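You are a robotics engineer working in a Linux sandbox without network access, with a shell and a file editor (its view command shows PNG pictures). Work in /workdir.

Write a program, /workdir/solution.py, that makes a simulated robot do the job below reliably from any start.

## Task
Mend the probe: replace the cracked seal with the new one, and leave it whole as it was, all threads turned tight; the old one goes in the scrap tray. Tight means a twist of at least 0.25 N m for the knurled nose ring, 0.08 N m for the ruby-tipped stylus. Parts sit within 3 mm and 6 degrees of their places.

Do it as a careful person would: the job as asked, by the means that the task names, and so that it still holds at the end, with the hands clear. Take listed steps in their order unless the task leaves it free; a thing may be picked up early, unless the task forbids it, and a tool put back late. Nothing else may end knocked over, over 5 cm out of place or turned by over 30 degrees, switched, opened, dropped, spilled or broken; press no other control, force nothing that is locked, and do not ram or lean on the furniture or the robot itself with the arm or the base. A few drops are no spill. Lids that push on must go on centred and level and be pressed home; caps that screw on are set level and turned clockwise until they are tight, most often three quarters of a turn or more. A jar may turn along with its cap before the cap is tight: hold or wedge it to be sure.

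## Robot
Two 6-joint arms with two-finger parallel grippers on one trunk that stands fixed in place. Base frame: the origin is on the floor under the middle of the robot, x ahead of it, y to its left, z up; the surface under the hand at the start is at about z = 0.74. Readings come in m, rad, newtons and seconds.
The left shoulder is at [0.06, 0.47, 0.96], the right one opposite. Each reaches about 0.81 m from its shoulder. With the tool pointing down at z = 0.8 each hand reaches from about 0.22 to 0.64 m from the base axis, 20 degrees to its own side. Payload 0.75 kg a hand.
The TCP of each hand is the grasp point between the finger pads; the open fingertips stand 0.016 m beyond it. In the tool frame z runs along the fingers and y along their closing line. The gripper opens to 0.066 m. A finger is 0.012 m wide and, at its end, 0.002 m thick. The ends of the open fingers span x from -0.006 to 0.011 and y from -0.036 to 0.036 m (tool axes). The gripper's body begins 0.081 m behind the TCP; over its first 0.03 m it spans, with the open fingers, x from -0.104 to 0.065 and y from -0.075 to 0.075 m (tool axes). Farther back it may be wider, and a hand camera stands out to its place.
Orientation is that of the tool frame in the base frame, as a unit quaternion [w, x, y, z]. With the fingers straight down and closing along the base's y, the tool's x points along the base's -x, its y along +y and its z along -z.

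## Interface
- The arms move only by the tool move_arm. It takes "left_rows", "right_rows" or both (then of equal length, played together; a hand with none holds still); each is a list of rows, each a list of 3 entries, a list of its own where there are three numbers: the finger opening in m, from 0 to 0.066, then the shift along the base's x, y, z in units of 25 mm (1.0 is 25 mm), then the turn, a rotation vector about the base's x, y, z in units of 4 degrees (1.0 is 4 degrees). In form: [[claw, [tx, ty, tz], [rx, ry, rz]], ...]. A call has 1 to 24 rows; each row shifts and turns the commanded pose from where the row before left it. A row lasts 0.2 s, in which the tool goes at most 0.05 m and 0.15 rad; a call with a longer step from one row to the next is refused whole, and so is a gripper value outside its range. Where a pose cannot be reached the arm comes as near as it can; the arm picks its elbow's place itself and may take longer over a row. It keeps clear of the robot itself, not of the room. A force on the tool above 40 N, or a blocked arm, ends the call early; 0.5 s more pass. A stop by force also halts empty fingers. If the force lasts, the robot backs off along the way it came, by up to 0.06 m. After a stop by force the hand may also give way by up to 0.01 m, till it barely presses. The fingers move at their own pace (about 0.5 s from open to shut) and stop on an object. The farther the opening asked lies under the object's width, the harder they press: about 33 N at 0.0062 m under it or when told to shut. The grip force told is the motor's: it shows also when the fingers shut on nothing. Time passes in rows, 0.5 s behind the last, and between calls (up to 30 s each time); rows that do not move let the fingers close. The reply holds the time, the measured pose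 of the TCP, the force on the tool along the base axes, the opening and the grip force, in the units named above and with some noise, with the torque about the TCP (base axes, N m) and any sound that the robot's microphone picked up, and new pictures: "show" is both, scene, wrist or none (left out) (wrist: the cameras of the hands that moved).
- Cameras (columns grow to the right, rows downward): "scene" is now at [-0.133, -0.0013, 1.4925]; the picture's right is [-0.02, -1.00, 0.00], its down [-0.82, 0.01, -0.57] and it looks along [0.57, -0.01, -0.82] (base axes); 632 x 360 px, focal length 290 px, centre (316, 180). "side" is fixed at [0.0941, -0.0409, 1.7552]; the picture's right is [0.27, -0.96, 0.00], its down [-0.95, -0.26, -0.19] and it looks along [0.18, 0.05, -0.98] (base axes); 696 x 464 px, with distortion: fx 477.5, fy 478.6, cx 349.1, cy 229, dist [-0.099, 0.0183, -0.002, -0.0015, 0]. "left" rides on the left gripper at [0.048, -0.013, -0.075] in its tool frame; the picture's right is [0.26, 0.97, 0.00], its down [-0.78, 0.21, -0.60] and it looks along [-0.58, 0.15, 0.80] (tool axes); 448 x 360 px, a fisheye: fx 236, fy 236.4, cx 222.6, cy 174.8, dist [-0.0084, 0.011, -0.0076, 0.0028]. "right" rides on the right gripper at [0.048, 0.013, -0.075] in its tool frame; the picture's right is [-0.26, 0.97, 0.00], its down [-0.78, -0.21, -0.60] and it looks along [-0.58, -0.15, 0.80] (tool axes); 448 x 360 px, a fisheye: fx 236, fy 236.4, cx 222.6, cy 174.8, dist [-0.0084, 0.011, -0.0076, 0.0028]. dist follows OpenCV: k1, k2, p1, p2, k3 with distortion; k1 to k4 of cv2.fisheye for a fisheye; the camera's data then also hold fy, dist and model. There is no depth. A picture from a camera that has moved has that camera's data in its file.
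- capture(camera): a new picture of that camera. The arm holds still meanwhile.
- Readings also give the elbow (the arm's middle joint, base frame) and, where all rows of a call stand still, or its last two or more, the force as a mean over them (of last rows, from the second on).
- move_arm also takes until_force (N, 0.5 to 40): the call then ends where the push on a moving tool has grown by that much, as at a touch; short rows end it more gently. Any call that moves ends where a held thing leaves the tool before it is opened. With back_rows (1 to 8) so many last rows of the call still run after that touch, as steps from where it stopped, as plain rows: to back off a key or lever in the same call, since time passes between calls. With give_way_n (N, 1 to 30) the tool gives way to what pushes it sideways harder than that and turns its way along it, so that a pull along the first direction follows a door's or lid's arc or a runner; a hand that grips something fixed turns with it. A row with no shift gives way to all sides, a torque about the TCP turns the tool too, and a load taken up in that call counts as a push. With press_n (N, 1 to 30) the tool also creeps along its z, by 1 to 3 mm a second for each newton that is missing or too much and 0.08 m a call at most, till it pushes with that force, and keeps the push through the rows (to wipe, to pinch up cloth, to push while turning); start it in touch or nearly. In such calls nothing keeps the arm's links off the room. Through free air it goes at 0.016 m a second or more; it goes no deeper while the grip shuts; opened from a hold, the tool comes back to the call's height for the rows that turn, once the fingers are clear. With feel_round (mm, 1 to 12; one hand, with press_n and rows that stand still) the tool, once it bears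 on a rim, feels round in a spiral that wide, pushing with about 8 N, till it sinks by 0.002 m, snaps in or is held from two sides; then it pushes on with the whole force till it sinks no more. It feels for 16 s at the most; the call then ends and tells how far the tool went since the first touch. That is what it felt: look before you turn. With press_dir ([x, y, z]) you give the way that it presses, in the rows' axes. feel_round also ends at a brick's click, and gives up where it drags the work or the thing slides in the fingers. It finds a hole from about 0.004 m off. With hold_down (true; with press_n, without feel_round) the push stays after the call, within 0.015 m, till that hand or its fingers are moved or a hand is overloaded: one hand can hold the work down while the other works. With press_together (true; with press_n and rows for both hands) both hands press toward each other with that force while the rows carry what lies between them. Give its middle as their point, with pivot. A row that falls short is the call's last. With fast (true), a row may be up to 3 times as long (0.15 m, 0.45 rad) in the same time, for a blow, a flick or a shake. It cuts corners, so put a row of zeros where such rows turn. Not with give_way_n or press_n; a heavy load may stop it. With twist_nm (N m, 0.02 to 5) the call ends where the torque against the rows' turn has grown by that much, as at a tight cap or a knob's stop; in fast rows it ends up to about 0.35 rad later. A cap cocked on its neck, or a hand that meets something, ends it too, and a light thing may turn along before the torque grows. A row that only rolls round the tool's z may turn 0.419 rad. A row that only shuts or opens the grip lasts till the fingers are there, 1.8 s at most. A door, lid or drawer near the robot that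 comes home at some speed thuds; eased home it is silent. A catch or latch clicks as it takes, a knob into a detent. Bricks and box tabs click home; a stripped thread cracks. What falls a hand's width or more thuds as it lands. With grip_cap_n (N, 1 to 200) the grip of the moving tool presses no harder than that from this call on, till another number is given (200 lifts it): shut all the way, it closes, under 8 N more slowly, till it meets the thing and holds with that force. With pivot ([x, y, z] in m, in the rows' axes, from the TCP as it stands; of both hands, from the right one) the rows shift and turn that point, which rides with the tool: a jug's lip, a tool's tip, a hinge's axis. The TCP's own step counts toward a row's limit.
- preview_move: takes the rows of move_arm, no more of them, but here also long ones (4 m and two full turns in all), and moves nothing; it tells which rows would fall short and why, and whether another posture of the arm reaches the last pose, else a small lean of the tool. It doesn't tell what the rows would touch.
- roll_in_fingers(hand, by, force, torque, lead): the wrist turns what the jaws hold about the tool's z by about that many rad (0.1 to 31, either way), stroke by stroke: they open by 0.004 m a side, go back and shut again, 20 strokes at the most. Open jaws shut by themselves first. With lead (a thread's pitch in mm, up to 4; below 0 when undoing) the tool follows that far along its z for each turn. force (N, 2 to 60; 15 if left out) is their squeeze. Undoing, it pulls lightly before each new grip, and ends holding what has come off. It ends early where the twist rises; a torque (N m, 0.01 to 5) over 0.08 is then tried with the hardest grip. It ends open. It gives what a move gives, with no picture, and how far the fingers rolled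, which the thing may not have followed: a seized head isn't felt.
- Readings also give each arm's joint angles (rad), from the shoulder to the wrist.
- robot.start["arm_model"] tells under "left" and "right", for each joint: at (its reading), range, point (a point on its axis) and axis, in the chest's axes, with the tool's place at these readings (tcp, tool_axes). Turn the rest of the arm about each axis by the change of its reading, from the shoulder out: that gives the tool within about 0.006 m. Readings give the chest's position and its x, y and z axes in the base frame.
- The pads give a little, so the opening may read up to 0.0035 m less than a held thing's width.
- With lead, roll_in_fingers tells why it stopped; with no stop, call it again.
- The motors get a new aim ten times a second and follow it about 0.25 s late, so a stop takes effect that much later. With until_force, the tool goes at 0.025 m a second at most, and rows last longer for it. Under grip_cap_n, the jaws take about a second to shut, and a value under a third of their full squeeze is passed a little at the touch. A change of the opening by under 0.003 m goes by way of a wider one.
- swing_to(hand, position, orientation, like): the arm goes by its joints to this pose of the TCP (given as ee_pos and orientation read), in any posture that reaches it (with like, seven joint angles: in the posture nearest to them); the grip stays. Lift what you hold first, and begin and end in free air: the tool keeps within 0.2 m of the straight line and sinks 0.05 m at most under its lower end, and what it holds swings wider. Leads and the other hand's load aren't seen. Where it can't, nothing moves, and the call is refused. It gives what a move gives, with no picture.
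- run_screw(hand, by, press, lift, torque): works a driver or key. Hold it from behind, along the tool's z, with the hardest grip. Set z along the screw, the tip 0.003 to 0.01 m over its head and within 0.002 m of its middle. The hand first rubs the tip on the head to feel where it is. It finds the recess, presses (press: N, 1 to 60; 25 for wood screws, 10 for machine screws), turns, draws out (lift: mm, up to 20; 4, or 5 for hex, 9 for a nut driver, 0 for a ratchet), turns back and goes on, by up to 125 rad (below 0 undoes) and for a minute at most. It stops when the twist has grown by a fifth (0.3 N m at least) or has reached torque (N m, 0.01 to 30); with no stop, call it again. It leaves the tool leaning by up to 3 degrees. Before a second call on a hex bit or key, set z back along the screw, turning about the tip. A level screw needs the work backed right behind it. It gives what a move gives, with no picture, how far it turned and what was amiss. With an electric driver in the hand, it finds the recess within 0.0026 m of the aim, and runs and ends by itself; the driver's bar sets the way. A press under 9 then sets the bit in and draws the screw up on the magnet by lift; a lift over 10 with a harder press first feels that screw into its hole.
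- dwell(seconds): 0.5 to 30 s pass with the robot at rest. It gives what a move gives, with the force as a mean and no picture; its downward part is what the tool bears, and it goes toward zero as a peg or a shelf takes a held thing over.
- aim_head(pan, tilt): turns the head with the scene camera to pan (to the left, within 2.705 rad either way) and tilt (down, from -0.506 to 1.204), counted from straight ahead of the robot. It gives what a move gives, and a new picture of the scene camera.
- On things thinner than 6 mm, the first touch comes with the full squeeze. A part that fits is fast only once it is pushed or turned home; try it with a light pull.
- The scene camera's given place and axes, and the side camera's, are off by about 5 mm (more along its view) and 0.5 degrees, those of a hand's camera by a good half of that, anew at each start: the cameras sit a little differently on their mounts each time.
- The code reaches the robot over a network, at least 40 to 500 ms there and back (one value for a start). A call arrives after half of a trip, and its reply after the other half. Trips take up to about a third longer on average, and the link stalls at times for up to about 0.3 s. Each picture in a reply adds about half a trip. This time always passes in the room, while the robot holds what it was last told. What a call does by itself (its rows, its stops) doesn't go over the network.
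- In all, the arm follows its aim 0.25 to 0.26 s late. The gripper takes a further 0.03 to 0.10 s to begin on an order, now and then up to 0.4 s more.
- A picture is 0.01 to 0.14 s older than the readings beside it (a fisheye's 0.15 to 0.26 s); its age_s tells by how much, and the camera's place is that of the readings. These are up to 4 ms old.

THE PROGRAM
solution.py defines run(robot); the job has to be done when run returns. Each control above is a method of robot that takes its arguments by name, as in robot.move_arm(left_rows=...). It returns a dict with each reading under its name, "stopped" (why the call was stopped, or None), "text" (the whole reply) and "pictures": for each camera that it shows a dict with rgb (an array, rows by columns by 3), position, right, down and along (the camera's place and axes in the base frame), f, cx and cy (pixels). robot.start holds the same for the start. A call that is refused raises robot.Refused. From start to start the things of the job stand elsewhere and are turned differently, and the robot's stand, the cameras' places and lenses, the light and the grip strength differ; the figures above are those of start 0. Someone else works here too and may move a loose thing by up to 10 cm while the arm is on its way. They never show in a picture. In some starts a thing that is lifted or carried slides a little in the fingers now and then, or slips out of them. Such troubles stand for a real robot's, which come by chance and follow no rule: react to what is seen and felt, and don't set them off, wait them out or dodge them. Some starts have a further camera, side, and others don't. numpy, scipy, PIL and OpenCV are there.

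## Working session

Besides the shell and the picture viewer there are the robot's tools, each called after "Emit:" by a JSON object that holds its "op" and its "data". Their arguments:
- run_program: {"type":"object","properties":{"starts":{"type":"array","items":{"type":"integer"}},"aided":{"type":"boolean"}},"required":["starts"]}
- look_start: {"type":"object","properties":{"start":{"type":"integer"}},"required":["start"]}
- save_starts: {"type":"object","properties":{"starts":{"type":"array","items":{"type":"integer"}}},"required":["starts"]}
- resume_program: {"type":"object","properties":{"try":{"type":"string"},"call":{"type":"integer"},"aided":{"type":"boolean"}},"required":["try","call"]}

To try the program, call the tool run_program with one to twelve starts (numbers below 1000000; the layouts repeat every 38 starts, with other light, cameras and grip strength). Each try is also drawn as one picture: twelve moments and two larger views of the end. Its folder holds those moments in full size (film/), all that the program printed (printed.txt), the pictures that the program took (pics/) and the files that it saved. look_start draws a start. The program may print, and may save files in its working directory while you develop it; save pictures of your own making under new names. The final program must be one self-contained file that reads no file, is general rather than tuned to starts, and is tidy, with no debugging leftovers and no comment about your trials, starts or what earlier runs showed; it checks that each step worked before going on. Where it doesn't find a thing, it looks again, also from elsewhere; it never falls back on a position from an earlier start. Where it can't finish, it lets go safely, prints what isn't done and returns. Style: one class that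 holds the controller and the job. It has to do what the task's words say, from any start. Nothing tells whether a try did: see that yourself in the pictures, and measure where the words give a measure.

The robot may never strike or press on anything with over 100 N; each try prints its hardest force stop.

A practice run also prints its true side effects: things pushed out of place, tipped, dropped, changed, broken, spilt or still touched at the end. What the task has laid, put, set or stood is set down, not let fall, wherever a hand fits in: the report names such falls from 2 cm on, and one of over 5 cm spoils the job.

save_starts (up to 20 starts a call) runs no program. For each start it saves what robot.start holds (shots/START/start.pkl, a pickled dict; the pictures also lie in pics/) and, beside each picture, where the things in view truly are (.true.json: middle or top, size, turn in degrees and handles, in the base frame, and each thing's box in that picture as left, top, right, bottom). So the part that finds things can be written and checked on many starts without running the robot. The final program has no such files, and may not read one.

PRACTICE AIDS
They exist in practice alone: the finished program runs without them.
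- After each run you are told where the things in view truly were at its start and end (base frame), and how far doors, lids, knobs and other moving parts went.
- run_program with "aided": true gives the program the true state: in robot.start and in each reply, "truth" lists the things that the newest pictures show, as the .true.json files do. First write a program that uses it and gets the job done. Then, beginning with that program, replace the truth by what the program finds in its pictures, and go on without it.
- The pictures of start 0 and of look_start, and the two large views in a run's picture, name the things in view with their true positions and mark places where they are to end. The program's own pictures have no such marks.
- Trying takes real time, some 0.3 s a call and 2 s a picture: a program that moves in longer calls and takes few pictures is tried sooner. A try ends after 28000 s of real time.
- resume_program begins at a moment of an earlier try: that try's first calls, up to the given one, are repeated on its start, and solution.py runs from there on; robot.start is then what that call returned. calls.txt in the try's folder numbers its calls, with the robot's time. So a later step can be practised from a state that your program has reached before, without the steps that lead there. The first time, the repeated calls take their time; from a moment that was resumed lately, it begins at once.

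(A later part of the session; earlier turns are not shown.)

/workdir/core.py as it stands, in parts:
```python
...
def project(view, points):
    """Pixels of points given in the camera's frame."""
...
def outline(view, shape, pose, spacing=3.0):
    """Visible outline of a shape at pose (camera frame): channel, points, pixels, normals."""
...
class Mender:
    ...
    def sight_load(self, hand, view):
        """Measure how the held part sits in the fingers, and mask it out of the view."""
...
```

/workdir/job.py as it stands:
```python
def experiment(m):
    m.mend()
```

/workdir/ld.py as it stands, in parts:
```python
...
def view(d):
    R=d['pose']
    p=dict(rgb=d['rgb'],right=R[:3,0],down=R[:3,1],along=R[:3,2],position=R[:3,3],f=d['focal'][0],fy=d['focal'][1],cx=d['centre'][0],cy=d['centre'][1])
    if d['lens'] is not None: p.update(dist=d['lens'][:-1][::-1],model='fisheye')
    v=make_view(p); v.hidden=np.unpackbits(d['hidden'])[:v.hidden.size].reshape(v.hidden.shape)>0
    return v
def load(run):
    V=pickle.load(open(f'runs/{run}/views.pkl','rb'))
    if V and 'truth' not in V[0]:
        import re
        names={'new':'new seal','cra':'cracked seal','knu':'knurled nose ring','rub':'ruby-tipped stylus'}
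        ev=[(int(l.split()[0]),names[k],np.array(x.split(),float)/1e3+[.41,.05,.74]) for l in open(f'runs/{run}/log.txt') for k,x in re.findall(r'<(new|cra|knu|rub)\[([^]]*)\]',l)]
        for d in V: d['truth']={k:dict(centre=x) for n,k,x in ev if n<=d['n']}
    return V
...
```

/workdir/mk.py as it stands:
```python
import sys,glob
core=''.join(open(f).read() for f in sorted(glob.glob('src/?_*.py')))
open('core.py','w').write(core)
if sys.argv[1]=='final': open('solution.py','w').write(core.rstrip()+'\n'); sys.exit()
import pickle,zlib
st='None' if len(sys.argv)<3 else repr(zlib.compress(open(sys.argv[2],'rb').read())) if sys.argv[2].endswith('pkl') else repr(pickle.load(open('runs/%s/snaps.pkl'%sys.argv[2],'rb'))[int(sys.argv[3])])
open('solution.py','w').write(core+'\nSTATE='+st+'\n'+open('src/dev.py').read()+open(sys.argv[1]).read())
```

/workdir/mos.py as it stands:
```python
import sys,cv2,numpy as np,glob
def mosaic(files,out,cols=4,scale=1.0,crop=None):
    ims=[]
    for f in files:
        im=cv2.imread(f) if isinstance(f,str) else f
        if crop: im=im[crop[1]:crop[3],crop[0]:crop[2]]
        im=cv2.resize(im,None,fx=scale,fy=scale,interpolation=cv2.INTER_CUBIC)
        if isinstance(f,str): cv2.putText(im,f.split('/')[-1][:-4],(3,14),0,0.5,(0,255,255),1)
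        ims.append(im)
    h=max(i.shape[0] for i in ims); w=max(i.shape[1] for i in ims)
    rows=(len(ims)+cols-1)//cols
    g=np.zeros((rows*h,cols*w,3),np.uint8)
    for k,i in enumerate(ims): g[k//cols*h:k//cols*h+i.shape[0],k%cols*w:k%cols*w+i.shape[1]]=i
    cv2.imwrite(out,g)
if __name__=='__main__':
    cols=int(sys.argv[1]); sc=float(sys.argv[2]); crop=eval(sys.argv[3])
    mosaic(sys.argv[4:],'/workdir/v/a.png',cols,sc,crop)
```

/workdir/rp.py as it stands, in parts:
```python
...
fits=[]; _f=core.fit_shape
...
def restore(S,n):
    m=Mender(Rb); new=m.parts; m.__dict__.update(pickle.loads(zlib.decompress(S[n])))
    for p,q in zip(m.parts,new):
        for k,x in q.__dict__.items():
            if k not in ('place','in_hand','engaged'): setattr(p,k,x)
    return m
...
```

Emit:
{"op": "run_program", "data": {"starts": [1141,1142,1143,1144,1145,1146,1147,1148,1149,1150,1151,1152]}}

```text
start 1141: the program ran to its end; ended at 549 s after 392 calls; force stops 0; side effects: none; picture: runs/035_start1141/film.png
truly, at the start (base frame, m): new seal middle [0.326, 0.215, 0.745], turned -156.0 degrees; knurled nose ring middle [0.41, 0.05, 0.837], turned -90.0 degrees; ruby-tipped stylus middle [0.41, 0.05, 0.876], turned -90.0 degrees; scrap top [0.432, -0.242, 0.744], turned -66.0 degrees; leaflet middle [0.552, 0.184, 0.873], turned -89.0 degrees; scrap tray middle [0.432, -0.242, 0.754], turned -66.0 degrees
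truly, at the end (base frame, m): new seal middle [0.41, 0.05, 0.839], turned -162.0 degrees; knurled nose ring middle [0.41, 0.05, 0.837], turned 36.0 degrees; ruby-tipped stylus middle [0.41, 0.05, 0.876], turned -2.0 degrees; cracked seal middle [0.434, -0.24, 0.749], turned -146.0 degrees; scrap top [0.436, -0.241, 0.744], turned -67.0 degrees; bearing block middle [0.28, -0.78, 0.753], turned -82.0 degrees
The probe is mended.

start 1142: the program ran to its end; ended at 618 s after 483 calls; force stops 0; side effects: none; picture: runs/035_start1142/film.png
truly, at the start (base frame, m): new seal middle [0.57, 0.004, 0.745], turned 36.0 degrees; knurled nose ring middle [0.46, 0.1, 0.837], turned -90.0 degrees; ruby-tipped stylus middle [0.46, 0.1, 0.876], turned -90.0 degrees; scrap top [0.365, -0.046, 0.744], turned -54.0 degrees; scrap tray middle [0.365, -0.046, 0.754], turned -54.0 degrees
truly, at the end (base frame, m): new seal middle [0.46, 0.1, 0.839], turned -31.0 degrees; knurled nose ring middle [0.46, 0.1, 0.837], turned 41.0 degrees; ruby-tipped stylus middle [0.46, 0.1, 0.876], turned 8.0 degrees; cracked seal middle [0.366, -0.046, 0.749], turned 170.0 degrees; scrap top [0.365, -0.046, 0.744], turned -54.0 degrees; bearing block middle [0.33, -0.73, 0.753], turned -82.0 degrees
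Mishap: the right arm did not get to its place.
The probe is mended.

start 1143: the program ran to its end; ended at 545 s after 385 calls; force stops 0; side effects: none; picture: runs/035_start1143/film.png
truly, at the start (base frame, m): new seal middle [0.363, 0.283, 0.745], turned 21.0 degrees; knurled nose ring middle [0.41, 0.15, 0.837], turned -90.0 degrees; ruby-tipped stylus middle [0.41, 0.15, 0.876], turned -90.0 degrees; scrap top [0.305, -0.147, 0.744], turned -116.0 degrees; scrap tray middle [0.305, -0.147, 0.754], turned -116.0 degrees; leaflet middle [0.666, 0.154, 0.873], turned -102.0 degrees
truly, at the end (base frame, m): new seal middle [0.41, 0.15, 0.839], turned 10.0 degrees; knurled nose ring middle [0.41, 0.15, 0.837], turned 42.0 degrees; ruby-tipped stylus middle [0.41, 0.15, 0.876], turned 19.0 degrees; cracked seal middle [0.307, -0.144, 0.749], turned 176.0 degrees; scrap top [0.307, -0.144, 0.744], turned -116.0 degrees; bearing block middle [0.28, -0.68, 0.753], turned -82.0 degrees; flanged bush middle [0.38, -0.7, 0.755], turned -90.0 degrees; spacer box middle [0.48, -0.68, 0.755], turned -96.0 degrees
Mishap: the cracked seal is not where it was.
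The probe is mended.

start 1144: the program ran to its end; ended at 557 s after 408 calls; force stops 0; side effects: none; picture: runs/035_start1144/film.png
truly, at the start (base frame, m): new seal middle [0.439, 0.152, 0.745], turned -160.0 degrees; knurled nose ring middle [0.41, 0.05, 0.837], turned -90.0 degrees; ruby-tipped stylus middle [0.41, 0.05, 0.876], turned -90.0 degrees; scrap top [0.363, -0.25, 0.744], turned -77.0 degrees; scrap tray middle [0.363, -0.25, 0.754], turned -77.0 degrees; leaflet middle [0.693, -0.024, 0.873], turned -93.0 degrees
truly, at the end (base frame, m): new seal middle [0.41, 0.05, 0.839], turned 79.0 degrees; knurled nose ring middle [0.41, 0.05, 0.837], turned 43.0 degrees; ruby-tipped stylus middle [0.41, 0.05, 0.876], turned 0.0 degrees; cracked seal middle [0.364, -0.248, 0.749], turned -100.0 degrees; scrap top [0.366, -0.248, 0.744], turned -76.0 degrees; bearing block middle [0.28, -0.78, 0.753], turned -82.0 degrees; scrap tray middle [0.366, -0.248, 0.754], turned -76.0 degrees
The probe is mended.

start 1145: the program ran to its end; ended at 764 s after 554 calls; force stops 0; side effects: none; picture: runs/035_start1145/film.png
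truly, at the start (base frame, m): new seal middle [0.301, 0.105, 0.745], turned 137.0 degrees; knurled nose ring middle [0.46, 0.1, 0.837], turned -90.0 degrees; ruby-tipped stylus middle [0.46, 0.1, 0.876], turned -90.0 degrees; scrap top [0.419, -0.2, 0.744], turned -103.0 degrees; scrap tray middle [0.419, -0.2, 0.754], turned -103.0 degrees; leaflet middle [0.635, 0.046, 0.873], turned -91.0 degrees
truly, at the end (base frame, m): new seal middle [0.46, 0.1, 0.839], turned 133.0 degrees; knurled nose ring middle [0.46, 0.1, 0.837], turned 31.0 degrees; ruby-tipped stylus middle [0.46, 0.1, 0.876], turned 6.0 degrees; cracked seal middle [0.42, -0.2, 0.749], turned 176.0 degrees; scrap top [0.42, -0.2, 0.744], turned -103.0 degrees; bearing block middle [0.33, -0.73, 0.753], turned -82.0 degrees; flanged bush middle [0.43, -0.75, 0.755], turned -90.0 degrees
Mishap: the new seal sits askew in the fingers.
Mishap: the new seal sits askew in the fingers.
Mishap: the new seal sits askew in the fingers.
Mishap: the new seal sits askew in the fingers.
The probe is mended.

start 1146: the program ran to its end; ended at 556 s after 421 calls; force stops 0; side effects: none; picture: runs/035_start1146/film.png
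truly, at the start (base frame, m): new seal middle [0.273, 0.03, 0.745], turned -141.0 degrees; knurled nose ring middle [0.396, 0.184, 0.837], turned -45.0 degrees; ruby-tipped stylus middle [0.396, 0.184, 0.876], turned -45.0 degrees; scrap top [0.508, -0.084, 0.744], turned -81.0 degrees; scrap tray middle [0.508, -0.084, 0.754], turned -81.0 degrees; leaflet middle [0.58, 0.312, 0.873], turned -39.0 degrees
truly, at the end (base frame, m): new seal middle [0.396, 0.184, 0.839], turned -116.0 degrees; knurled nose ring middle [0.396, 0.184, 0.837], turned 97.0 degrees; ruby-tipped stylus middle [0.396, 0.184, 0.876], turned 44.0 degrees; cracked seal middle [0.509, -0.084, 0.749], turned -70.0 degrees; scrap top [0.51, -0.083, 0.744], turned -81.0 degrees
Mishap: the cracked seal is not where it was.
The probe is mended.

start 1147: the program ran to its end; ended at 640 s after 385 calls; force stops 0; side effects: none; picture: runs/035_start1147/film.png
truly, at the start (base frame, m): new seal middle [0.274, -0.04, 0.745], turned 75.0 degrees; knurled nose ring middle [0.36, 0.05, 0.837], turned -90.0 degrees; ruby-tipped stylus middle [0.36, 0.05, 0.876], turned -90.0 degrees; scrap top [0.273, -0.219, 0.744], turned -127.0 degrees; scrap tray middle [0.273, -0.219, 0.754], turned -127.0 degrees; leaflet middle [0.598, -0.069, 0.873], turned -101.0 degrees
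truly, at the end (base frame, m): new seal middle [0.36, 0.05, 0.839], turned 107.0 degrees; knurled nose ring middle [0.36, 0.05, 0.837], turned 45.0 degrees; ruby-tipped stylus middle [0.36, 0.05, 0.876], turned 26.0 degrees; cracked seal middle [0.274, -0.218, 0.749], turned -164.0 degrees; scrap top [0.275, -0.216, 0.744], turned -127.0 degrees; bearing block middle [0.23, -0.78, 0.753], turned -82.0 degrees; scrap tray middle [0.275, -0.216, 0.754], turned -127.0 degrees; flanged bush middle [0.33, -0.8, 0.755], turned -90.0 degrees
The probe is mended.

start 1148: the program ran to its end; ended at 470 s after 343 calls; force stops 0; side effects: none; picture: runs/035_start1148/film.png
truly, at the start (base frame, m): new seal middle [0.296, 0.02, 0.745], turned -169.0 degrees; knurled nose ring middle [0.41, -0.05, 0.837], turned -90.0 degrees; ruby-tipped stylus middle [0.41, -0.05, 0.876], turned -90.0 degrees; scrap top [0.327, -0.256, 0.744], turned -70.0 degrees; scrap tray middle [0.327, -0.256, 0.754], turned -70.0 degrees; leaflet middle [0.625, 0.019, 0.873], turned -82.0 degrees
truly, at the end (base frame, m): new seal middle [0.41, -0.05, 0.839], turned 176.0 degrees; knurled nose ring middle [0.41, -0.05, 0.837], turned 43.0 degrees; ruby-tipped stylus middle [0.41, -0.05, 0.876], turned 32.0 degrees; cracked seal middle [0.329, -0.255, 0.749], turned -122.0 degrees; scrap top [0.33, -0.254, 0.744], turned -71.0 degrees; scrap tray middle [0.33, -0.254, 0.754], turned -71.0 degrees
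The probe is mended.

start 1149: the program ran to its end; ended at 683 s after 459 calls; force stops 0; side effects: none; picture: runs/035_start1149/film.png
truly, at the start (base frame, m): new seal middle [0.526, -0.013, 0.745], turned -77.0 degrees; knurled nose ring middle [0.41, 0.05, 0.837], turned -90.0 degrees; ruby-tipped stylus middle [0.41, 0.05, 0.876], turned -90.0 degrees; scrap top [0.415, -0.167, 0.744], turned -101.0 degrees; scrap tray middle [0.415, -0.167, 0.754], turned -101.0 degrees
truly, at the end (base frame, m): new seal middle [0.41, 0.05, 0.839], turned -42.0 degrees; knurled nose ring middle [0.41, 0.05, 0.837], turned 47.0 degrees; ruby-tipped stylus middle [0.41, 0.05, 0.876], turned 3.0 degrees; cracked seal middle [0.418, -0.166, 0.749], turned -131.0 degrees; scrap top [0.417, -0.165, 0.744], turned -101.0 degrees; bearing block middle [0.28, -0.78, 0.753], turned -82.0 degrees
The probe is mended.

start 1150: the program ran to its end; ended at 585 s after 441 calls; force stops 0; side effects: none; picture: runs/035_start1150/film.png
truly, at the start (base frame, m): new seal middle [0.567, 0.007, 0.745], turned 44.0 degrees; knurled nose ring middle [0.46, 0.1, 0.837], turned -90.0 degrees; ruby-tipped stylus middle [0.46, 0.1, 0.876], turned -90.0 degrees; scrap top [0.327, -0.081, 0.744], turned -75.0 degrees; scrap tray middle [0.327, -0.081, 0.754], turned -75.0 degrees
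truly, at the end (base frame, m): new seal middle [0.46, 0.1, 0.839], turned -23.0 degrees; knurled nose ring middle [0.46, 0.1, 0.837], turned 40.0 degrees; ruby-tipped stylus middle [0.46, 0.1, 0.876], turned 7.0 degrees; cracked seal middle [0.329, -0.078, 0.749], turned 177.0 degrees; scrap top [0.33, -0.077, 0.744], turned -75.0 degrees; bearing block middle [0.33, -0.73, 0.753], turned -82.0 degrees
The probe is mended.

start 1151: the program ran to its end; ended at 576 s after 422 calls; force stops 0; side effects: none; picture: runs/035_start1151/film.png
truly, at the start (base frame, m): new seal middle [0.276, 0.091, 0.745], turned -69.0 degrees; knurled nose ring middle [0.41, 0.05, 0.837], turned -90.0 degrees; ruby-tipped stylus middle [0.41, 0.05, 0.876], turned -90.0 degrees; scrap top [0.348, -0.139, 0.744], turned -105.0 degrees; scrap tray middle [0.348, -0.139, 0.754], turned -105.0 degrees; leaflet middle [0.61, 0.059, 0.873], turned -75.0 degrees
truly, at the end (base frame, m): new seal middle [0.41, 0.05, 0.839], turned -61.0 degrees; knurled nose ring middle [0.41, 0.05, 0.837], turned -12.0 degrees; ruby-tipped stylus middle [0.41, 0.05, 0.876], turned -2.0 degrees; cracked seal middle [0.348, -0.138, 0.749], turned -54.0 degrees; scrap top [0.348, -0.138, 0.744], turned -105.0 degrees; bearing block middle [0.28, -0.78, 0.753], turned -82.0 degrees
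Mishap: the nose ring slipped.
The probe is mended.

start 1152: the program ran to its end; ended at 546 s after 412 calls; force stops 0; side effects: none; picture: runs/035_start1152/film.png
truly, at the start (base frame, m): new seal middle [0.387, 0.098, 0.745], turned 92.0 degrees; knurled nose ring middle [0.46, -0.05, 0.837], turned -90.0 degrees; ruby-tipped stylus middle [0.46, -0.05, 0.876], turned -90.0 degrees; scrap top [0.304, -0.304, 0.744], turned -96.0 degrees; scrap tray middle [0.304, -0.304, 0.754], turned -96.0 degrees
truly, at the end (base frame, m): new seal middle [0.46, -0.05, 0.839], turned 34.0 degrees; knurled nose ring middle [0.46, -0.05, 0.837], turned 60.0 degrees; ruby-tipped stylus middle [0.46, -0.05, 0.876], turned 29.0 degrees; cracked seal middle [0.305, -0.304, 0.749], turned -145.0 degrees; scrap top [0.307, -0.303, 0.744], turned -97.0 degrees; scrap tray middle [0.307, -0.303, 0.754], turned -97.0 degrees
Mishap: the new seal is not where it was.
The probe is mended.
```

View /workdir/runs/035_start1145/film.png

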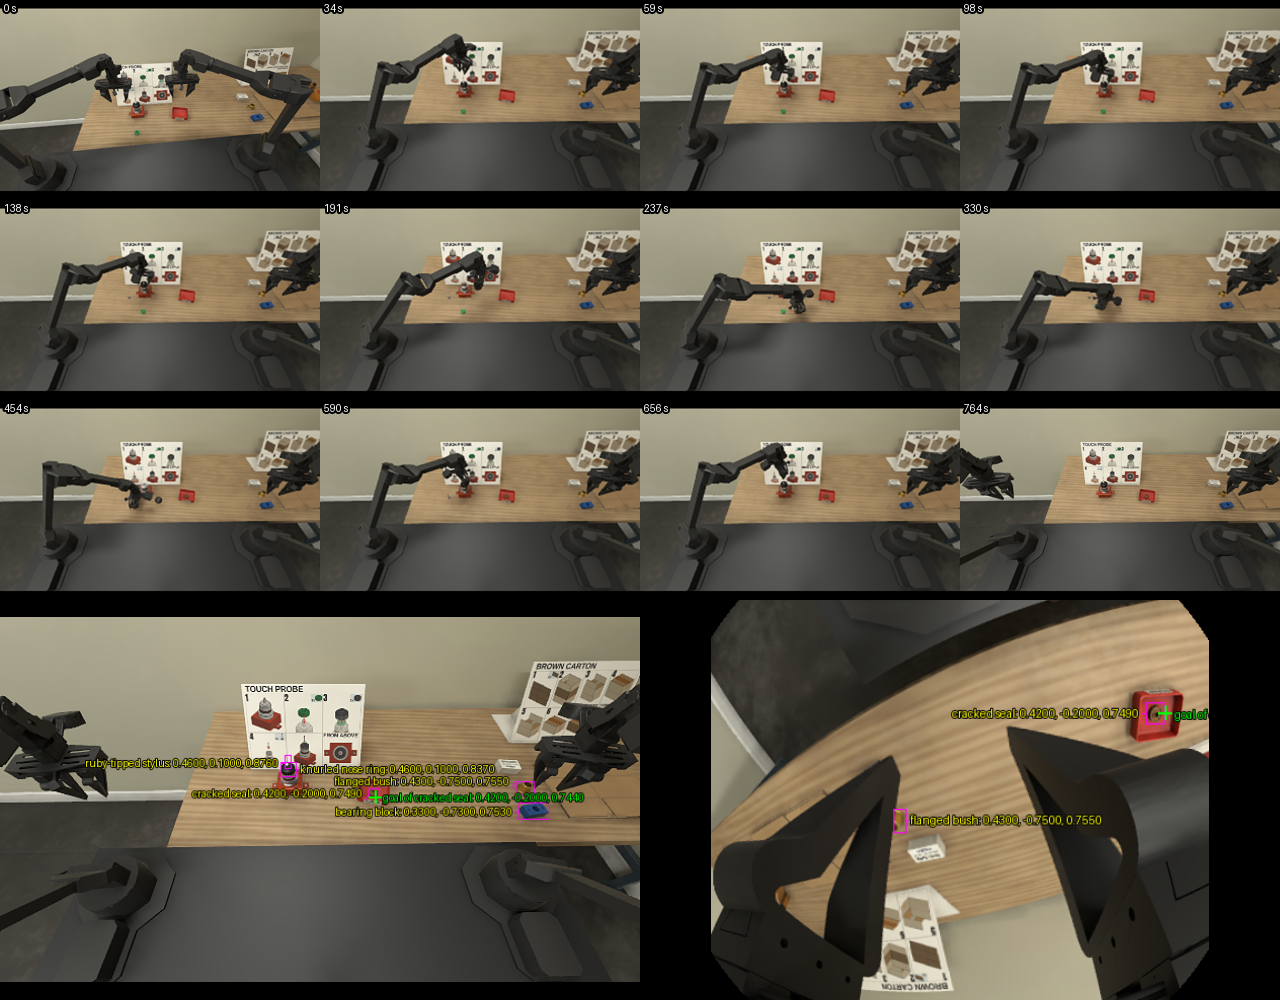

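```bash
cd /workdir; cp solution.py final_035.py; cp -r src src_035; python3 mk.py job.py
```

```text
(no output)
```

Emit:
{"op": "run_program", "data": {"starts": [1145,1142], "aided": true}}

```text
start 1145: the program ran to its end; ended at 528 s after 381 calls; force stops 0; side effects: none; picture: runs/036_start1145/film.png
truly, at the start (base frame, m): new seal middle [0.301, 0.105, 0.745], turned 137.0 degrees; knurled nose ring middle [0.46, 0.1, 0.837], turned -90.0 degrees; ruby-tipped stylus middle [0.46, 0.1, 0.876], turned -90.0 degrees; scrap top [0.419, -0.2, 0.744], turned -103.0 degrees; scrap tray middle [0.419, -0.2, 0.754], turned -103.0 degrees; leaflet middle [0.635, 0.046, 0.873], turned -91.0 degrees
truly, at the end (base frame, m): new seal middle [0.342, 0.156, 0.745], turned 93.0 degrees; knurled nose ring middle [0.388, 0.003, 0.752], turned -136.0 degrees; ruby-tipped stylus middle [0.42, 0.212, 0.765], turned -129.0 degrees; cracked seal middle [0.42, -0.196, 0.749], turned 178.0 degrees; scrap top [0.421, -0.192, 0.744], turned -103.0 degrees; bearing block middle [0.33, -0.73, 0.753], turned -82.0 degrees
225 Mishap: the new seal sits askew in the fingers.
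249 Mishap: the new seal is not where it was.
296 Mishap: the new seal sits askew in the fingers.
330 Mishap: the new seal sits askew in the fingers.
362 Mishap: the new seal sits askew in the fingers.
Not done: fit the new seal; screw the nose ring tight; screw the stylus tight.

start 1142: the program ran to its end; ended at 577 s after 439 calls; force stops 0; side effects: none; picture: runs/036_start1142/film.png
truly, at the start (base frame, m): new seal middle [0.57, 0.004, 0.745], turned 36.0 degrees; knurled nose ring middle [0.46, 0.1, 0.837], turned -90.0 degrees; ruby-tipped stylus middle [0.46, 0.1, 0.876], turned -90.0 degrees; scrap top [0.365, -0.046, 0.744], turned -54.0 degrees; scrap tray middle [0.365, -0.046, 0.754], turned -54.0 degrees
truly, at the end (base frame, m): new seal middle [0.46, 0.1, 0.839], turned -23.0 degrees; knurled nose ring middle [0.46, 0.1, 0.837], turned 40.0 degrees; ruby-tipped stylus middle [0.46, 0.1, 0.876], turned 4.0 degrees; cracked seal middle [0.366, -0.046, 0.749], turned 169.0 degrees; scrap top [0.365, -0.046, 0.744], turned -54.0 degrees; bearing block middle [0.33, -0.73, 0.753], turned -82.0 degrees
226 Mishap: the right arm did not get to its place.
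The probe is mended.
```

```bash
cd /workdir; ./l 036_start1145 205 300 200 | grep -v "False\|^[0-9]* r " | cut -c1-150
```

```text
205 PART cracked seal [-37.9 -300.6 -0.3] 0.93/54 0.94/54 0.75/53 .. 0.94/54
206 LIES_IN_TRAY .. 
206 >> refit new seal
206 >> pick_up new seal left
206 >> find new seal
210 l p[-174.6 29.6 162.2] [-0.8 0.5] q0.06 66.0 F[-4 7 0] T0.08 
211 l p[-174. 28.7 161.8] [-0.7 0.4] q0.06 66.0 F[-4 7 0] T0.09 
212 PART new seal [-157.2 2.4 -5.3] 1.00/32 1.00/32 1.00/32 .. 1.00/32
213 l p[-154.4 0.5 168.2] [-0.3 0.3] q0.06 52.0 F[-2 3 0] T0.08 
214 PART new seal [-159. 3.1 -4.2] 1.00/33 1.00/33 1.00/33 .. 1.00/33
215 l p[-156.1 -1.7 60.5] [-0. 0.1] q0.06 52.0 F[1 0 3] T-0.04 
216 PART new seal [-159.6 2.7 -2.] 1.00/59 1.00/59 1.00/59 .. 1.00/59
217 l p[-157.3 0.5 36.9] [0.1 0.] q0.07 52.0 F[1 0 3] T-0.03 
218 PART new seal [-160. 3. -1.1] 0.97/70 0.94/70 0.97/70 .. 0.99/70
219 l p[-158. 0.6 20.1] [0.1 -0.1] q0.07 52.0 F[1 -1 4] T-0.06 
220 l p[-158.4 1.5 18.7] [0.1 -0.2] q0.08 52.0 F[-5 7 3] T-0.14 
221 PART new seal [-160.6 3.3 -0.1] 0.95/80 0.94/80 0.94/80 .. 0.95/80
222 l p[-158.7 1.1 18.9] [0. -0.1] q0.08 30.2 F[-3 6 3] T-0.07 <new[-159 5 6] y138 t0>
223 l p[-157.6 -1.1 166.3] [-0.2 0.5] q0.07 30.2 F[1 1 -4] T0.04 <new[-159 2 153] y137 t1>
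223 >> set_on new seal
224 l p[-1.7 1.5 168.2] [-0. -0.1] q0.04 30.2 F[-10 9 -2] T-0.01 <new[-4 3 155] y150 t0>
225 truth <new[-3 3 155] y150 t0>
225 LOAD None [0.5 -0. 20.5] [24.5 -0.] 0.87/55 0.85/55 0.96/55 .. 0.96/56
225 MISHAP the new seal sits askew in the fingers
225 >> recover
225 >> refit new seal
225 FREE_SPOT [-117. 54. 0.] .. 
226 LOAD None [-0.4 0.2 19.3] [34.9 -0.] 0.95/56 0.95/56 0.96/55 .. 1.00/55
227 l p[-155.2 -76.3 170.8] [11. 30.9] q-0.76 30.2 F[-5 12 0] T0.02 <new[-151 -66 161] y89 t35>
228 truth <new[-150 -67 161] y89 t35>
230 >> release left
231 l p[-118. 47.7 48.5] [9.3 32.7] q-0.60 30.2 F[6 -9 -6] T-0.01 <new[-115 59 39] y89 t37>
232 l p[-122. 42.3 39.3] [9.5 33.5] q-0.59 30.2 F[-4 9 2] T0.05 <new[-119 54 30] y89 t38>
233 truth <new[-119 53 30] y89 t38>
233 LOAD None [-0.6 0.1 19.5] [34.8 0.] 0.93/55 0.96/55 0.93/55 .. 1.00/56
234 l p[-120.9 41.6 32.1] [9.9 33.5] q-0.59 30.2 F[-4 6 3] T-0.01 <new[-118 53 23] y88 t38>
235 l p[-120.7 41.3 27.3] [9.9 33.5] q-0.59 30.2 F[-4 7 3] T-0.03 <new[-118 53 18] y88 t38>
236 l p[-120.3 42. 22.3] [9.8 33.3] q-0.59 30.2 F[-4 4 5] T-0.03 <new[-117 54 14] y88 t38>
237 l p[-120.1 41.7 22.2] [9.5 33.8] q-0.58 30.2 F[-7 10 10] T-0.11 <new[-117 54 14] y89 t38>
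238 l p[-118.8 39.5 17.9] [9.8 33.1] q-0.57 46.1 F[-2 3 4] T0.06 <new[-115 61 5] y88 t0>
239 l p[-129.7 -1.7 68.2] [10.1 33.] q-0.62 46.1 F[0 1 -4] T0.02 
240 PART new seal [-113.4 61.4 -4.5] 0.81/47 0.81/47 0.83/47 .. 0.83/47
240 >> pick_up new seal left
240 >> find new seal
241 l p[-145.7 -81. 178.] [12.5 28.6] q-0.77 46.1 F[0 1 1] T0.06 
242 l p[-150.7 -77. 170.8] [12.1 29.4] q-0.71 46.1 F[7 -19 -1] T-0.06 
243 l p[-132.2 82. 177.] [0.3 -0.] q0.06 46.1 F[6 -7 -1] T-0.13 
244 l p[-133.2 81.9 177.2] [0.3 -0.3] q0.06 66.0 F[6 -6 -1] T-0.07 
245 PART new seal [-112.5 59.4 -5.7] 1.00/30 1.00/30 1.00/30 .. 1.00/30
246 l p[-112.5 57.3 167.3] [-0.1 0.5] q-0.80 52.0 F[-5 7 0] T0.11 
247 PART new seal [-115.6 60. -3.5] 1.00/33 1.00/33 1.00/33 .. 1.00/33
248 l p[-116.9 57. 63.4] [0.2 -0.2] q-0.79 52.0 F[2 0 3] T-0.08 
249 truth <new[-63 76 5] y87 t0>
249 PART new seal [-62.5 75. -1.9] 0.94/54 0.00/57 0.96/54 .. 0.96/54
249 MISHAP the new seal is not where it was
249 >> recover
250 l p[-115.1 54.6 166.3] [0.1 -0.3] q-0.81 52.0 F[1 0 -5] T0.1 
250 >> refit new seal
250 >> pick_up new seal left
250 >> find new seal
251 l p[-81.9 90.7 169.7] [-0.6 0.] q0.06 52.0 F[2 -1 -2] T-0.13 
252 l p[-81.7 91.7 169.7] [-0.5 0.1] q0.07 66.0 F[1 -2 -3] T-0.02 
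253 PART new seal [-60.2 75.1 -5.] 1.00/31 1.00/31 1.00/31 .. 1.00/31
254 l p[-60.4 82.3 170.] [0.5 -3.4] q-0.86 52.0 F[-8 6 -1] T0.07 
255 PART new seal [-63.1 74.9 -4.8] 1.00/33 1.00/32 1.00/33 .. 1.00/33
256 l p[-66.3 76.6 62.6] [0.2 -3.4] q-0.85 52.0 F[1 0 2] T-0.04 
257 PART new seal [-63.2 73.9 -2.4] 0.89/57 0.89/57 0.89/57 .. 0.89/57
258 l p[-62. 72.2 36.5] [-0.1 -3.5] q-0.86 52.0 F[-6 5 2] T0.03 
259 PART new seal [-63.4 74.2 -1.6] 0.99/70 0.97/70 0.97/70 .. 0.99/70
260 l p[-62.9 72.1 19.3] [0.3 -3.5] q-0.85 52.0 F[1 0 3] T-0.09 
261 PART new seal [-63.6 74.6 -0.8] 0.96/80 0.95/80 0.97/80 .. 0.97/80
262 l p[-63.5 71.6 18.4] [0.3 -3.5] q-0.85 30.8 F[1 0 3] T-0.03 <new[-62 75 5] y87 t0>
263 l p[-62.1 71.3 162.2] [-0.5 -2.9] q-0.83 30.8 F[1 0 -4] T-0.07 <new[-62 74 149] y87 t1>
263 FREE_SPOT [-117. 54. 0.] .. 
264 truth <new[-62 74 150] y87 t1>
264 LOAD None [3.9 0.3 18.9] [-3.3 -0.] 0.98/55 1.00/55 1.00/54 .. 1.00/56
265 l p[-119.3 59.2 172.] [1.3 -3.5] q-0.31 30.8 F[6 -6 0] T-0.1 <new[-120 61 159] y109 t1>
266 truth <new[-120 62 159] y109 t0>
266 PART stylus [-40.7 114.2 -1.3] 0.89/27 0.85/27 0.85/27 .. 0.89/27
267 truth <new[-121 62 159] y109 t1>
267 PART nose ring [-68.4 -98.9 -2.] 1.00/20 0.08/13 1.00/20 .. 1.00/20
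268 >> release left
269 l p[-117.4 51.3 44.8] [1.6 -3.3] q-0.29 30.8 F[1 -1 2] T0.08 <new[-117 55 32] y110 t0>
270 truth <new[-117 55 31] y110 t0>
270 LOAD None [3.8 0.1 18.9] [-3.2 -0.] 0.98/54 0.98/54 1.00/54 .. 1.00/55
271 l p[-117.6 50. 38.6] [1.2 -3.1] q-0.31 30.8 F[-6 5 2] T0.04 <new[-118 54 26] y109 t0>
272 l p[-115.6 49.8 33.9] [1.5 -3.3] q-0.31 30.8 F[-3 3 2] T-0.02 <new[-115 54 21] y109 t0>
273 l p[-114.7 51.1 29.4] [1.6 -3.] q-0.29 30.8 F[2 0 3] T-0.03 <new[-115 55 16] y110 t0>
274 l p[-116.4 51.5 22.9] [1.2 -2.9] q-0.30 30.8 F[0 -2 4] T0.06 <new[-116 55 9] y110 t1>
275 l p[-116.2 51.5 18.3] [1.4 -3.2] q-0.30 30.8 F[0 -2 7] T0.06 <new[-116 55 5] y110 t0>
276 l p[-115.9 51.3 18.4] [1.5 -3.2] q-0.30 46.8 F[0 0 0] T-0.01 
277 l p[-119.1 55.5 60.5] [0.4 -2.] q-0.30 46.8 F[0 0 -4] T0.02 
278 l p[-114.7 50.3 71.2] [1.6 -3.6] q-0.30 46.8 F[0 0 -4] T0.04 
279 PART new seal [-116.2 53.2 -3.] 1.00/54 1.00/54 1.00/54 .. 1.00/54
279 >> pick_up new seal left
279 >> find new seal
280 l p[-113. 48.7 168.1] [1.7 -3.4] q-0.30 46.8 F[0 0 -4] T-0.04 
281 l p[-130.8 73.1 175.] [0.2 -0.4] q0.06 46.8 F[7 -8 -2] T-0.07 
282 l p[-131.5 74. 174.9] [0. -0.2] q0.06 65.8 F[3 -3 -2] T-0.1 
283 PART new seal [-113.7 53.7 -5.9] 1.00/31 1.00/31 1.00/31 .. 1.00/31
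284 l p[-114.8 52.1 168.4] [0.1 0.1] q-0.80 51.7 F[-5 7 0] T0.05 
285 PART new seal [-116. 54.3 -4.6] 1.00/33 1.00/33 1.00/33 .. 1.00/33
286 l p[-115.9 50.8 60.6] [0.2 -0.] q-0.79 51.7 F[1 0 4] T-0.03 
287 PART new seal [-116.7 53.1 -2.4] 0.95/58 0.98/58 0.97/58 .. 0.98/58
288 l p[-116.9 49.9 34.6] [-0.1 -0.1] q-0.79 51.7 F[2 0 2] T-0.15 
289 PART new seal [-117.1 53.8 -1.3] 0.90/71 0.90/71 0.92/71 .. 0.92/71
290 l p[-118.5 51.1 17.3] [0.1 0.3] q-0.78 51.7 F[1 -1 3] T-0.04 
291 PART new seal [-117.2 54. -0.6] 0.91/81 0.91/81 0.90/81 .. 0.93/81
292 l p[-119.1 51.3 17.] [-0.2 0.3] q-0.78 51.7 F[2 -4 -6] T0.05 
293 l p[-119.1 50.8 17.4] [-0.2 0.1] q-0.80 30.7 F[4 -5 1] T-0.05 <new[-118 55 6] y109 t1>
294 l p[-114.2 46.3 176.1] [0.1 -0.4] q-0.80 30.7 F[1 -1 -5] T0.06 <new[-114 49 165] y109 t1>
294 >> set_on new seal
295 l p[-1.5 -2.4 167.] [-0.4 -0.1] q0.05 30.7 F[-10 9 -1] T-0.13 <new[-4 -1 156] y163 t1>
296 truth <new[-3 -1 156] y163 t1>
296 LOAD None [0.3 -0. 18.4] [26. -0.] 0.85/55 0.85/54 1.00/55 .. 1.00/55
296 MISHAP the new seal sits askew in the fingers
296 >> recover
296 >> refit new seal
296 FREE_SPOT [-117. 54. 0.] .. 
297 LOAD None [0.3 -0. 18.3] [26. -0.] 0.98/54 0.96/55 1.00/54 .. 1.00/56
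298 l p[-125.3 -33.9 171.5] [2.5 25.6] q-0.61 30.7 F[-7 11 0] T0.05 <new[-124 -26 163] y110 t26>
299 PART stylus [-39.6 115.2 -1.5] 0.78/27 0.78/27 0.78/27 .. 0.78/27
300 PART nose ring [-66.3 -98.6 -1.2] 1.00/27 0.56/9 1.00/27 .. 1.00/27
```

```bash
cd /workdir; ./l 036_start1142 205 245 170
```

```text
205 r p[100.9 -99.2 23.2] [25.9 24.2] q-0.09 52.0 F[-12 -12 4] T0.08 
206 r p[100.6 -98.7 23.3] [25.9 24.2] q-0.09 52.0 F[-4 -5 4] T0.05 
207 r p[99.8 -98.9 21.9] [25.8 24.3] q-0.09 52.0 F[4 4 1] T-0.06 
208 PART new seal [104.2 -95.5 -0.1] 0.82/68 0.82/68 0.80/69 .. 0.82/68
209 r p[98.9 -99.9 19.9] [25.6 24.1] q-0.09 30.9 F[-3 -4 2] T0.03 <new[109 -97 5] y36 t0>
210 r p[20.1 -173.1 179.8] [26.2 24.5] q-0.09 30.9 F[9 7 -3] T-0.06 <new[30 -169 165] y36 t1>
211 r p[11.5 -180.5 167.1] [25.2 23.9] q-0.10 30.9 F[8 7 -3] T0.03 <new[21 -177 152] y36 t0>
211 FREE_SPOT [-166. -72. -0.] .. 
212 LOAD None [7.7 0.2 18.4] [-35.1 0.1] 0.73/48 0.65/49 0.71/48 .. 0.73/48
213 r p[11.4 -180.5 168.] [25.3 23.9] q1.33 30.9 F[9 8 -4] T0.06 <new[20 -172 155] y-23 t47>
214 r p[-291.4 -60.9 177.4] [34.1 -3.] q1.80 30.9 F[0 -12 0] T-0.1 <new[-286 -62 154] y-12 t1>
215 PART False stylus [-120.7 2.2 -3.7] 0.78/27 0.81/27 0.78/27 .. 0.93/27
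216 truth <new[-286 -61 154] y-12 t1>
216 PART False nose ring [-15.5 122.2 0.1] 0.67/9 1.00/26 1.00/26 .. 1.00/26
217 truth <new[-285 -61 154] y-12 t1>
217 PART False cracked seal [-88.7 -149.3 -9.3] 0.79/19 0.84/19 .. 0.84/19
217 >> release right
218 r p[-197.2 -70.4 77.9] [35.1 -2.9] q1.84 30.9 F[0 -2 4] T-0.08 right OOR: row 6 (row 6: the arm would meet the robots body; short by 0.019 m and 0.0 rad) <new[-191 -7
219 r p[-197.1 -70.5 77.8] [35.1 -2.9] q1.84 30.9 F[0 -4 3] T-0.09 right OOR: row 1 (row 1: the arm would meet the robots body; short by 0.02 m and 0.0 rad) 
220 r p[-197.2 -70.4 77.7] [35.1 -2.9] q1.84 30.9 F[0 -3 4] T-0.03 right OOR: row 1 (row 1: the arm would meet the robots body; short by 0.029 m and 0.0 rad) 
221 r p[-197.2 -70.4 77.6] [35.1 -2.9] q1.84 30.9 F[-1 -3 4] T-0.03 right OOR: row 1 (row 1: the arm would meet the robots body; short by 0.027 m and 0.0 rad) 
222 r p[-197.2 -70.4 77.6] [35.1 -2.9] q1.84 30.9 F[0 -3 5] T0.03 right OOR: row 1 (row 1: the arm would meet the robots body; short by 0.026 m and 0.0 rad) 
223 r p[-197.2 -70.4 77.6] [35.1 -2.9] q1.84 30.9 F[-1 -3 4] T0.05 right OOR: row 1 (row 1: the arm would meet the robots body; short by 0.024 m and 0.017 rad) 
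224 r p[-197.2 -70.4 77.5] [35.1 -2.9] q1.84 30.9 F[-1 -4 4] T0.05 right OOR: row 1 (row 1: the arm would meet the robots body; short by 0.026 m and 0.017 rad) 
225 r p[-197.2 -70.4 77.5] [35.1 -2.9] q1.84 30.9 F[-2 -3 4] T0.03 right OOR: row 1 (row 1: the arm would meet the robots body; short by 0.026 m and 0.017 rad) 
226 r p[-197.2 -70.4 77.5] [35.1 -2.9] q1.84 30.9 F[-2 -2 4] T0.05 right OOR: row 1 (row 1: the arm would meet the robots body; short by 0.026 m and 0.0 rad) 
226 MISHAP the right arm did not get to its place
226 >> recover
227 r p[-270.8 -62.1 169.7] [35.1 -3.8] q1.78 30.9 F[0 1 -4] T0.01 <new[-265 -63 146] y-12 t1>
227 >> refit new seal
227 FREE_SPOT [-166. -72. -0.] .. 
228 truth <new[-265 -63 147] y-12 t1>
228 LOAD None [7.8 0.2 18.8] [-34.9 0.3] 0.78/49 0.85/48 0.77/48 .. 0.85/48
229 r p[-264.8 -1.2 167.2] [32.2 -6.4] q2.12 30.9 F[-1 -17 0] T0.09 <new[-258 1 145] y-39 t17>
230 truth <new[-258 2 145] y-40 t17>
230 PART stylus [-116.2 -5.4 3.6] 0.68/28 0.43/28 0.68/28 .. 0.83/29
231 PART False nose ring [-15.5 122.2 0.1] 1.00/32 0.33/9 1.00/32 .. 1.00/32
232 PART False cracked seal [-88.7 -149.3 -9.3] 0.42/19 0.56/18 .. 0.56/18
232 >> release right
233 r p[-169.9 -68.1 61.9] [28.3 -18.4] q2.03 30.9 F[0 1 2] T-0.14 <new[-165 -70 38] y-42 t2>
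234 r p[-169.3 -70.7 43.1] [28.2 -20.2] q2.00 30.9 F[-4 -17 4] T-0.05 <new[-165 -74 20] y-41 t1>
235 truth <new[-165 -73 19] y-41 t1>
235 LOAD None [7.7 0.4 18.8] [-34.7 0.4] 0.81/48 0.80/49 0.85/48 .. 0.88/48
236 r p[-169.2 -67.7 37.5] [28.5 -20.] q2.00 30.9 F[-1 -1 3] T0.02 <new[-165 -70 14] y-42 t0>
237 r p[-169.3 -67.4 32.5] [28.6 -19.7] q2.02 30.9 F[-1 -10 4] T0.02 <new[-165 -70 9] y-42 t0>
238 r p[-170.1 -68.6 28.6] [28.7 -19.9] q2.02 30.9 F[1 0 4] T0.06 <new[-166 -71 5] y-41 t0>
239 r p[-170.1 -68.4 28.6] [28.8 -19.9] q2.02 30.9 F[-2 -13 8] T0.02 <new[-166 -71 5] y-42 t0>
240 r p[-169.6 -66. 28.6] [29. -19.4] q2.02 30.9 F[-2 -3 6] T-0.09 <new[-165 -69 5] y-41 t0>
241 r p[-168.9 -63.8 29.2] [29.1 -18.9] q2.03 46.8 F[-2 -13 4] T0.16 
242 r p[-195.3 -40.3 80.4] [29.4 -17.7] q1.95 46.9 F[-1 -11 0] T-0.05 
243 r p[-195.7 -43.8 75.3] [29.2 -18.5] q1.96 46.9 F[2 16 -3] T0.06 
244 PART new seal [-165.1 -72. 7.8] 0.91/47 0.12/48 0.94/47 .. 0.94/47
244 >> pick_up new seal left
244 >> find new seal
245 r p[-257.7 -1. 170.3] [32.2 -7.4] q2.05 46.9 F[0 13 -2] T0.03 
```

```bash
cd /workdir; cat ld.py; cat > sl2.py <<'E'
from rp import *
r=sys.argv[1]; V={d['n']:d for d in load(r)}; S=pickle.load(open('runs/'+r+'/snaps.pkl','rb')); ims=[]
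np.set_printoptions(precision=1,suppress=True,linewidth=200)
for n in map(int,sys.argv[2:]):
    d=V[n]; m=restore(S,n-1); h=m.hands[d['hand']]; h.mount=d['mount']; v=view(d); hid=v.hidden.copy(); del fits[:]
    print(n,'prior',h.load.in_hand[:3,3]*1e3); m.sight_load(h,v); v.hidden=hid
    for q in fits: p=h.mount@q[0]; print('  ',p[:3,3]*1e3,np.degrees(p[:2,2]),round(q[1],2),end=';')
    print()
    row=[]
    for q in (None,fits[0],max(fits,key=lambda q:q[1])):
        im=cv2.resize(np.clip(d['rgb']*1.6,0,255).astype(np.uint8),None,fx=4,fy=4,interpolation=cv2.INTER_CUBIC)
        if q:
            for _,_,px,_ in outline(v,h.load.loose,q[0]):
                for x in px: cv2.circle(im,tuple(((x+.5)*4).astype(int).tolist()),2,(255,255,0),-1)
        c=((project(v,fits[0][0][:3,3])[0])*4).astype(int); row.append(im[c[1]-190:c[1]+190,c[0]-210:c[0]+210])
    ims.append(np.hstack(row))
cv2.imwrite('v/a.png',np.vstack(ims)[...,::-1])
E
python3 sl2.py 036_start1145 225 296
```

```text
import pickle,numpy as np,cv2
from core import *
from mos import mosaic
np.set_printoptions(precision=1,suppress=True,linewidth=200)
def view(d):
    R=d['pose']
    p=dict(rgb=d['rgb'],right=R[:3,0],down=R[:3,1],along=R[:3,2],position=R[:3,3],f=d['focal'][0],fy=d['focal'][1],cx=d['centre'][0],cy=d['centre'][1])
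    if d['lens'] is not None: p.update(dist=d['lens'][:-1][::-1],model='fisheye')
    v=make_view(p); v.hidden=np.unpackbits(d['hidden'])[:v.hidden.size].reshape(v.hidden.shape)>0
    return v
def load(run):
    V=pickle.load(open(f'runs/{run}/views.pkl','rb'))
    if V and 'truth' not in V[0]:
        import re
        names={'new':'new seal','cra':'cracked seal','knu':'knurled nose ring','rub':'ruby-tipped stylus'}
        ev=[(int(l.split()[0]),names[k],np.array(x.split(),float)/1e3+[.41,.05,.74]) for l in open(f'runs/{run}/log.txt') for k,x in re.findall(r'<(new|cra|knu|rub)\[([^]]*)\]',l)]
        for d in V: d['truth']={k:dict(centre=x) for n,k,x in ev if n<=d['n']}
    return V
def draw(d,v,shape,pose,half=60,out=240,txt=''):
    ps=outline(v,shape,pose); c=project(v,apply(pose,np.vstack([s[0] for s in shape]))); c=((c.min(0)+c.max(0))/2)
    k=out/2/half; A=np.array([[k,0,out/2-k*c[0]],[0,k,out/2-k*c[1]]])
    im=cv2.warpAffine(d['rgb'][...,::-1].copy(),A,(out,out),flags=cv2.INTER_CUBIC)
    for _,_,px,_ in ps:
        for q in px@A[:,:2].T+A[:,2]: cv2.circle(im,(int(q[0]*16),int(q[1]*16)),12,(255,255,0),-1,shift=4)
    cv2.putText(im,'%d %s'%(d['n'],txt),(2,12),0,0.42,(0,255,255)); return im
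225 prior [ 3.2 -0.  19.1]
   [ 3.3  0.1 18.3] [-0.1 -0. ] 0.87;   [ 3.3  0.1 18.3] [-0.1 -0. ] 0.85;   [ 2.6  0.3 19.3] [ 5. -0.] 0.96;   [ 2.8  0.2 19. ] [ 3.3 -0. ] 0.95;   [ 2.   0.3 20. ] [10. -0.] 0.96;   [ 2.9  0.2 18.9] [ 2.8 -0. ] 0.95;   [ 0.5 -0.  20.5] [24.5 -0. ] 0.96;   [ 3.1  0.1 18.5] [ 1.2 -0. ] 0.89;
296 prior [ 2.9  0.  17.6]
   [ 3.3 -0.  16.2] [ 0.4 -0. ] 0.85;   [ 3.3 -0.  16.2] [ 0.4 -0. ] 0.85;   [ 2.5  0.2 17.4] [ 6.4 -0. ] 1.0;   [ 2.6  0.2 17.1] [ 4.7 -0. ] 0.98;   [ 2.1  0.3 17.7] [10. -0.] 0.98;   [ 2.8  0.2 16.9] [ 3.7 -0. ] 0.96;   [ 0.3 -0.  18.4] [26. -0.] 0.98;   [ 2.9  0.1 16.8] [ 2.9 -0. ] 0.93;
```

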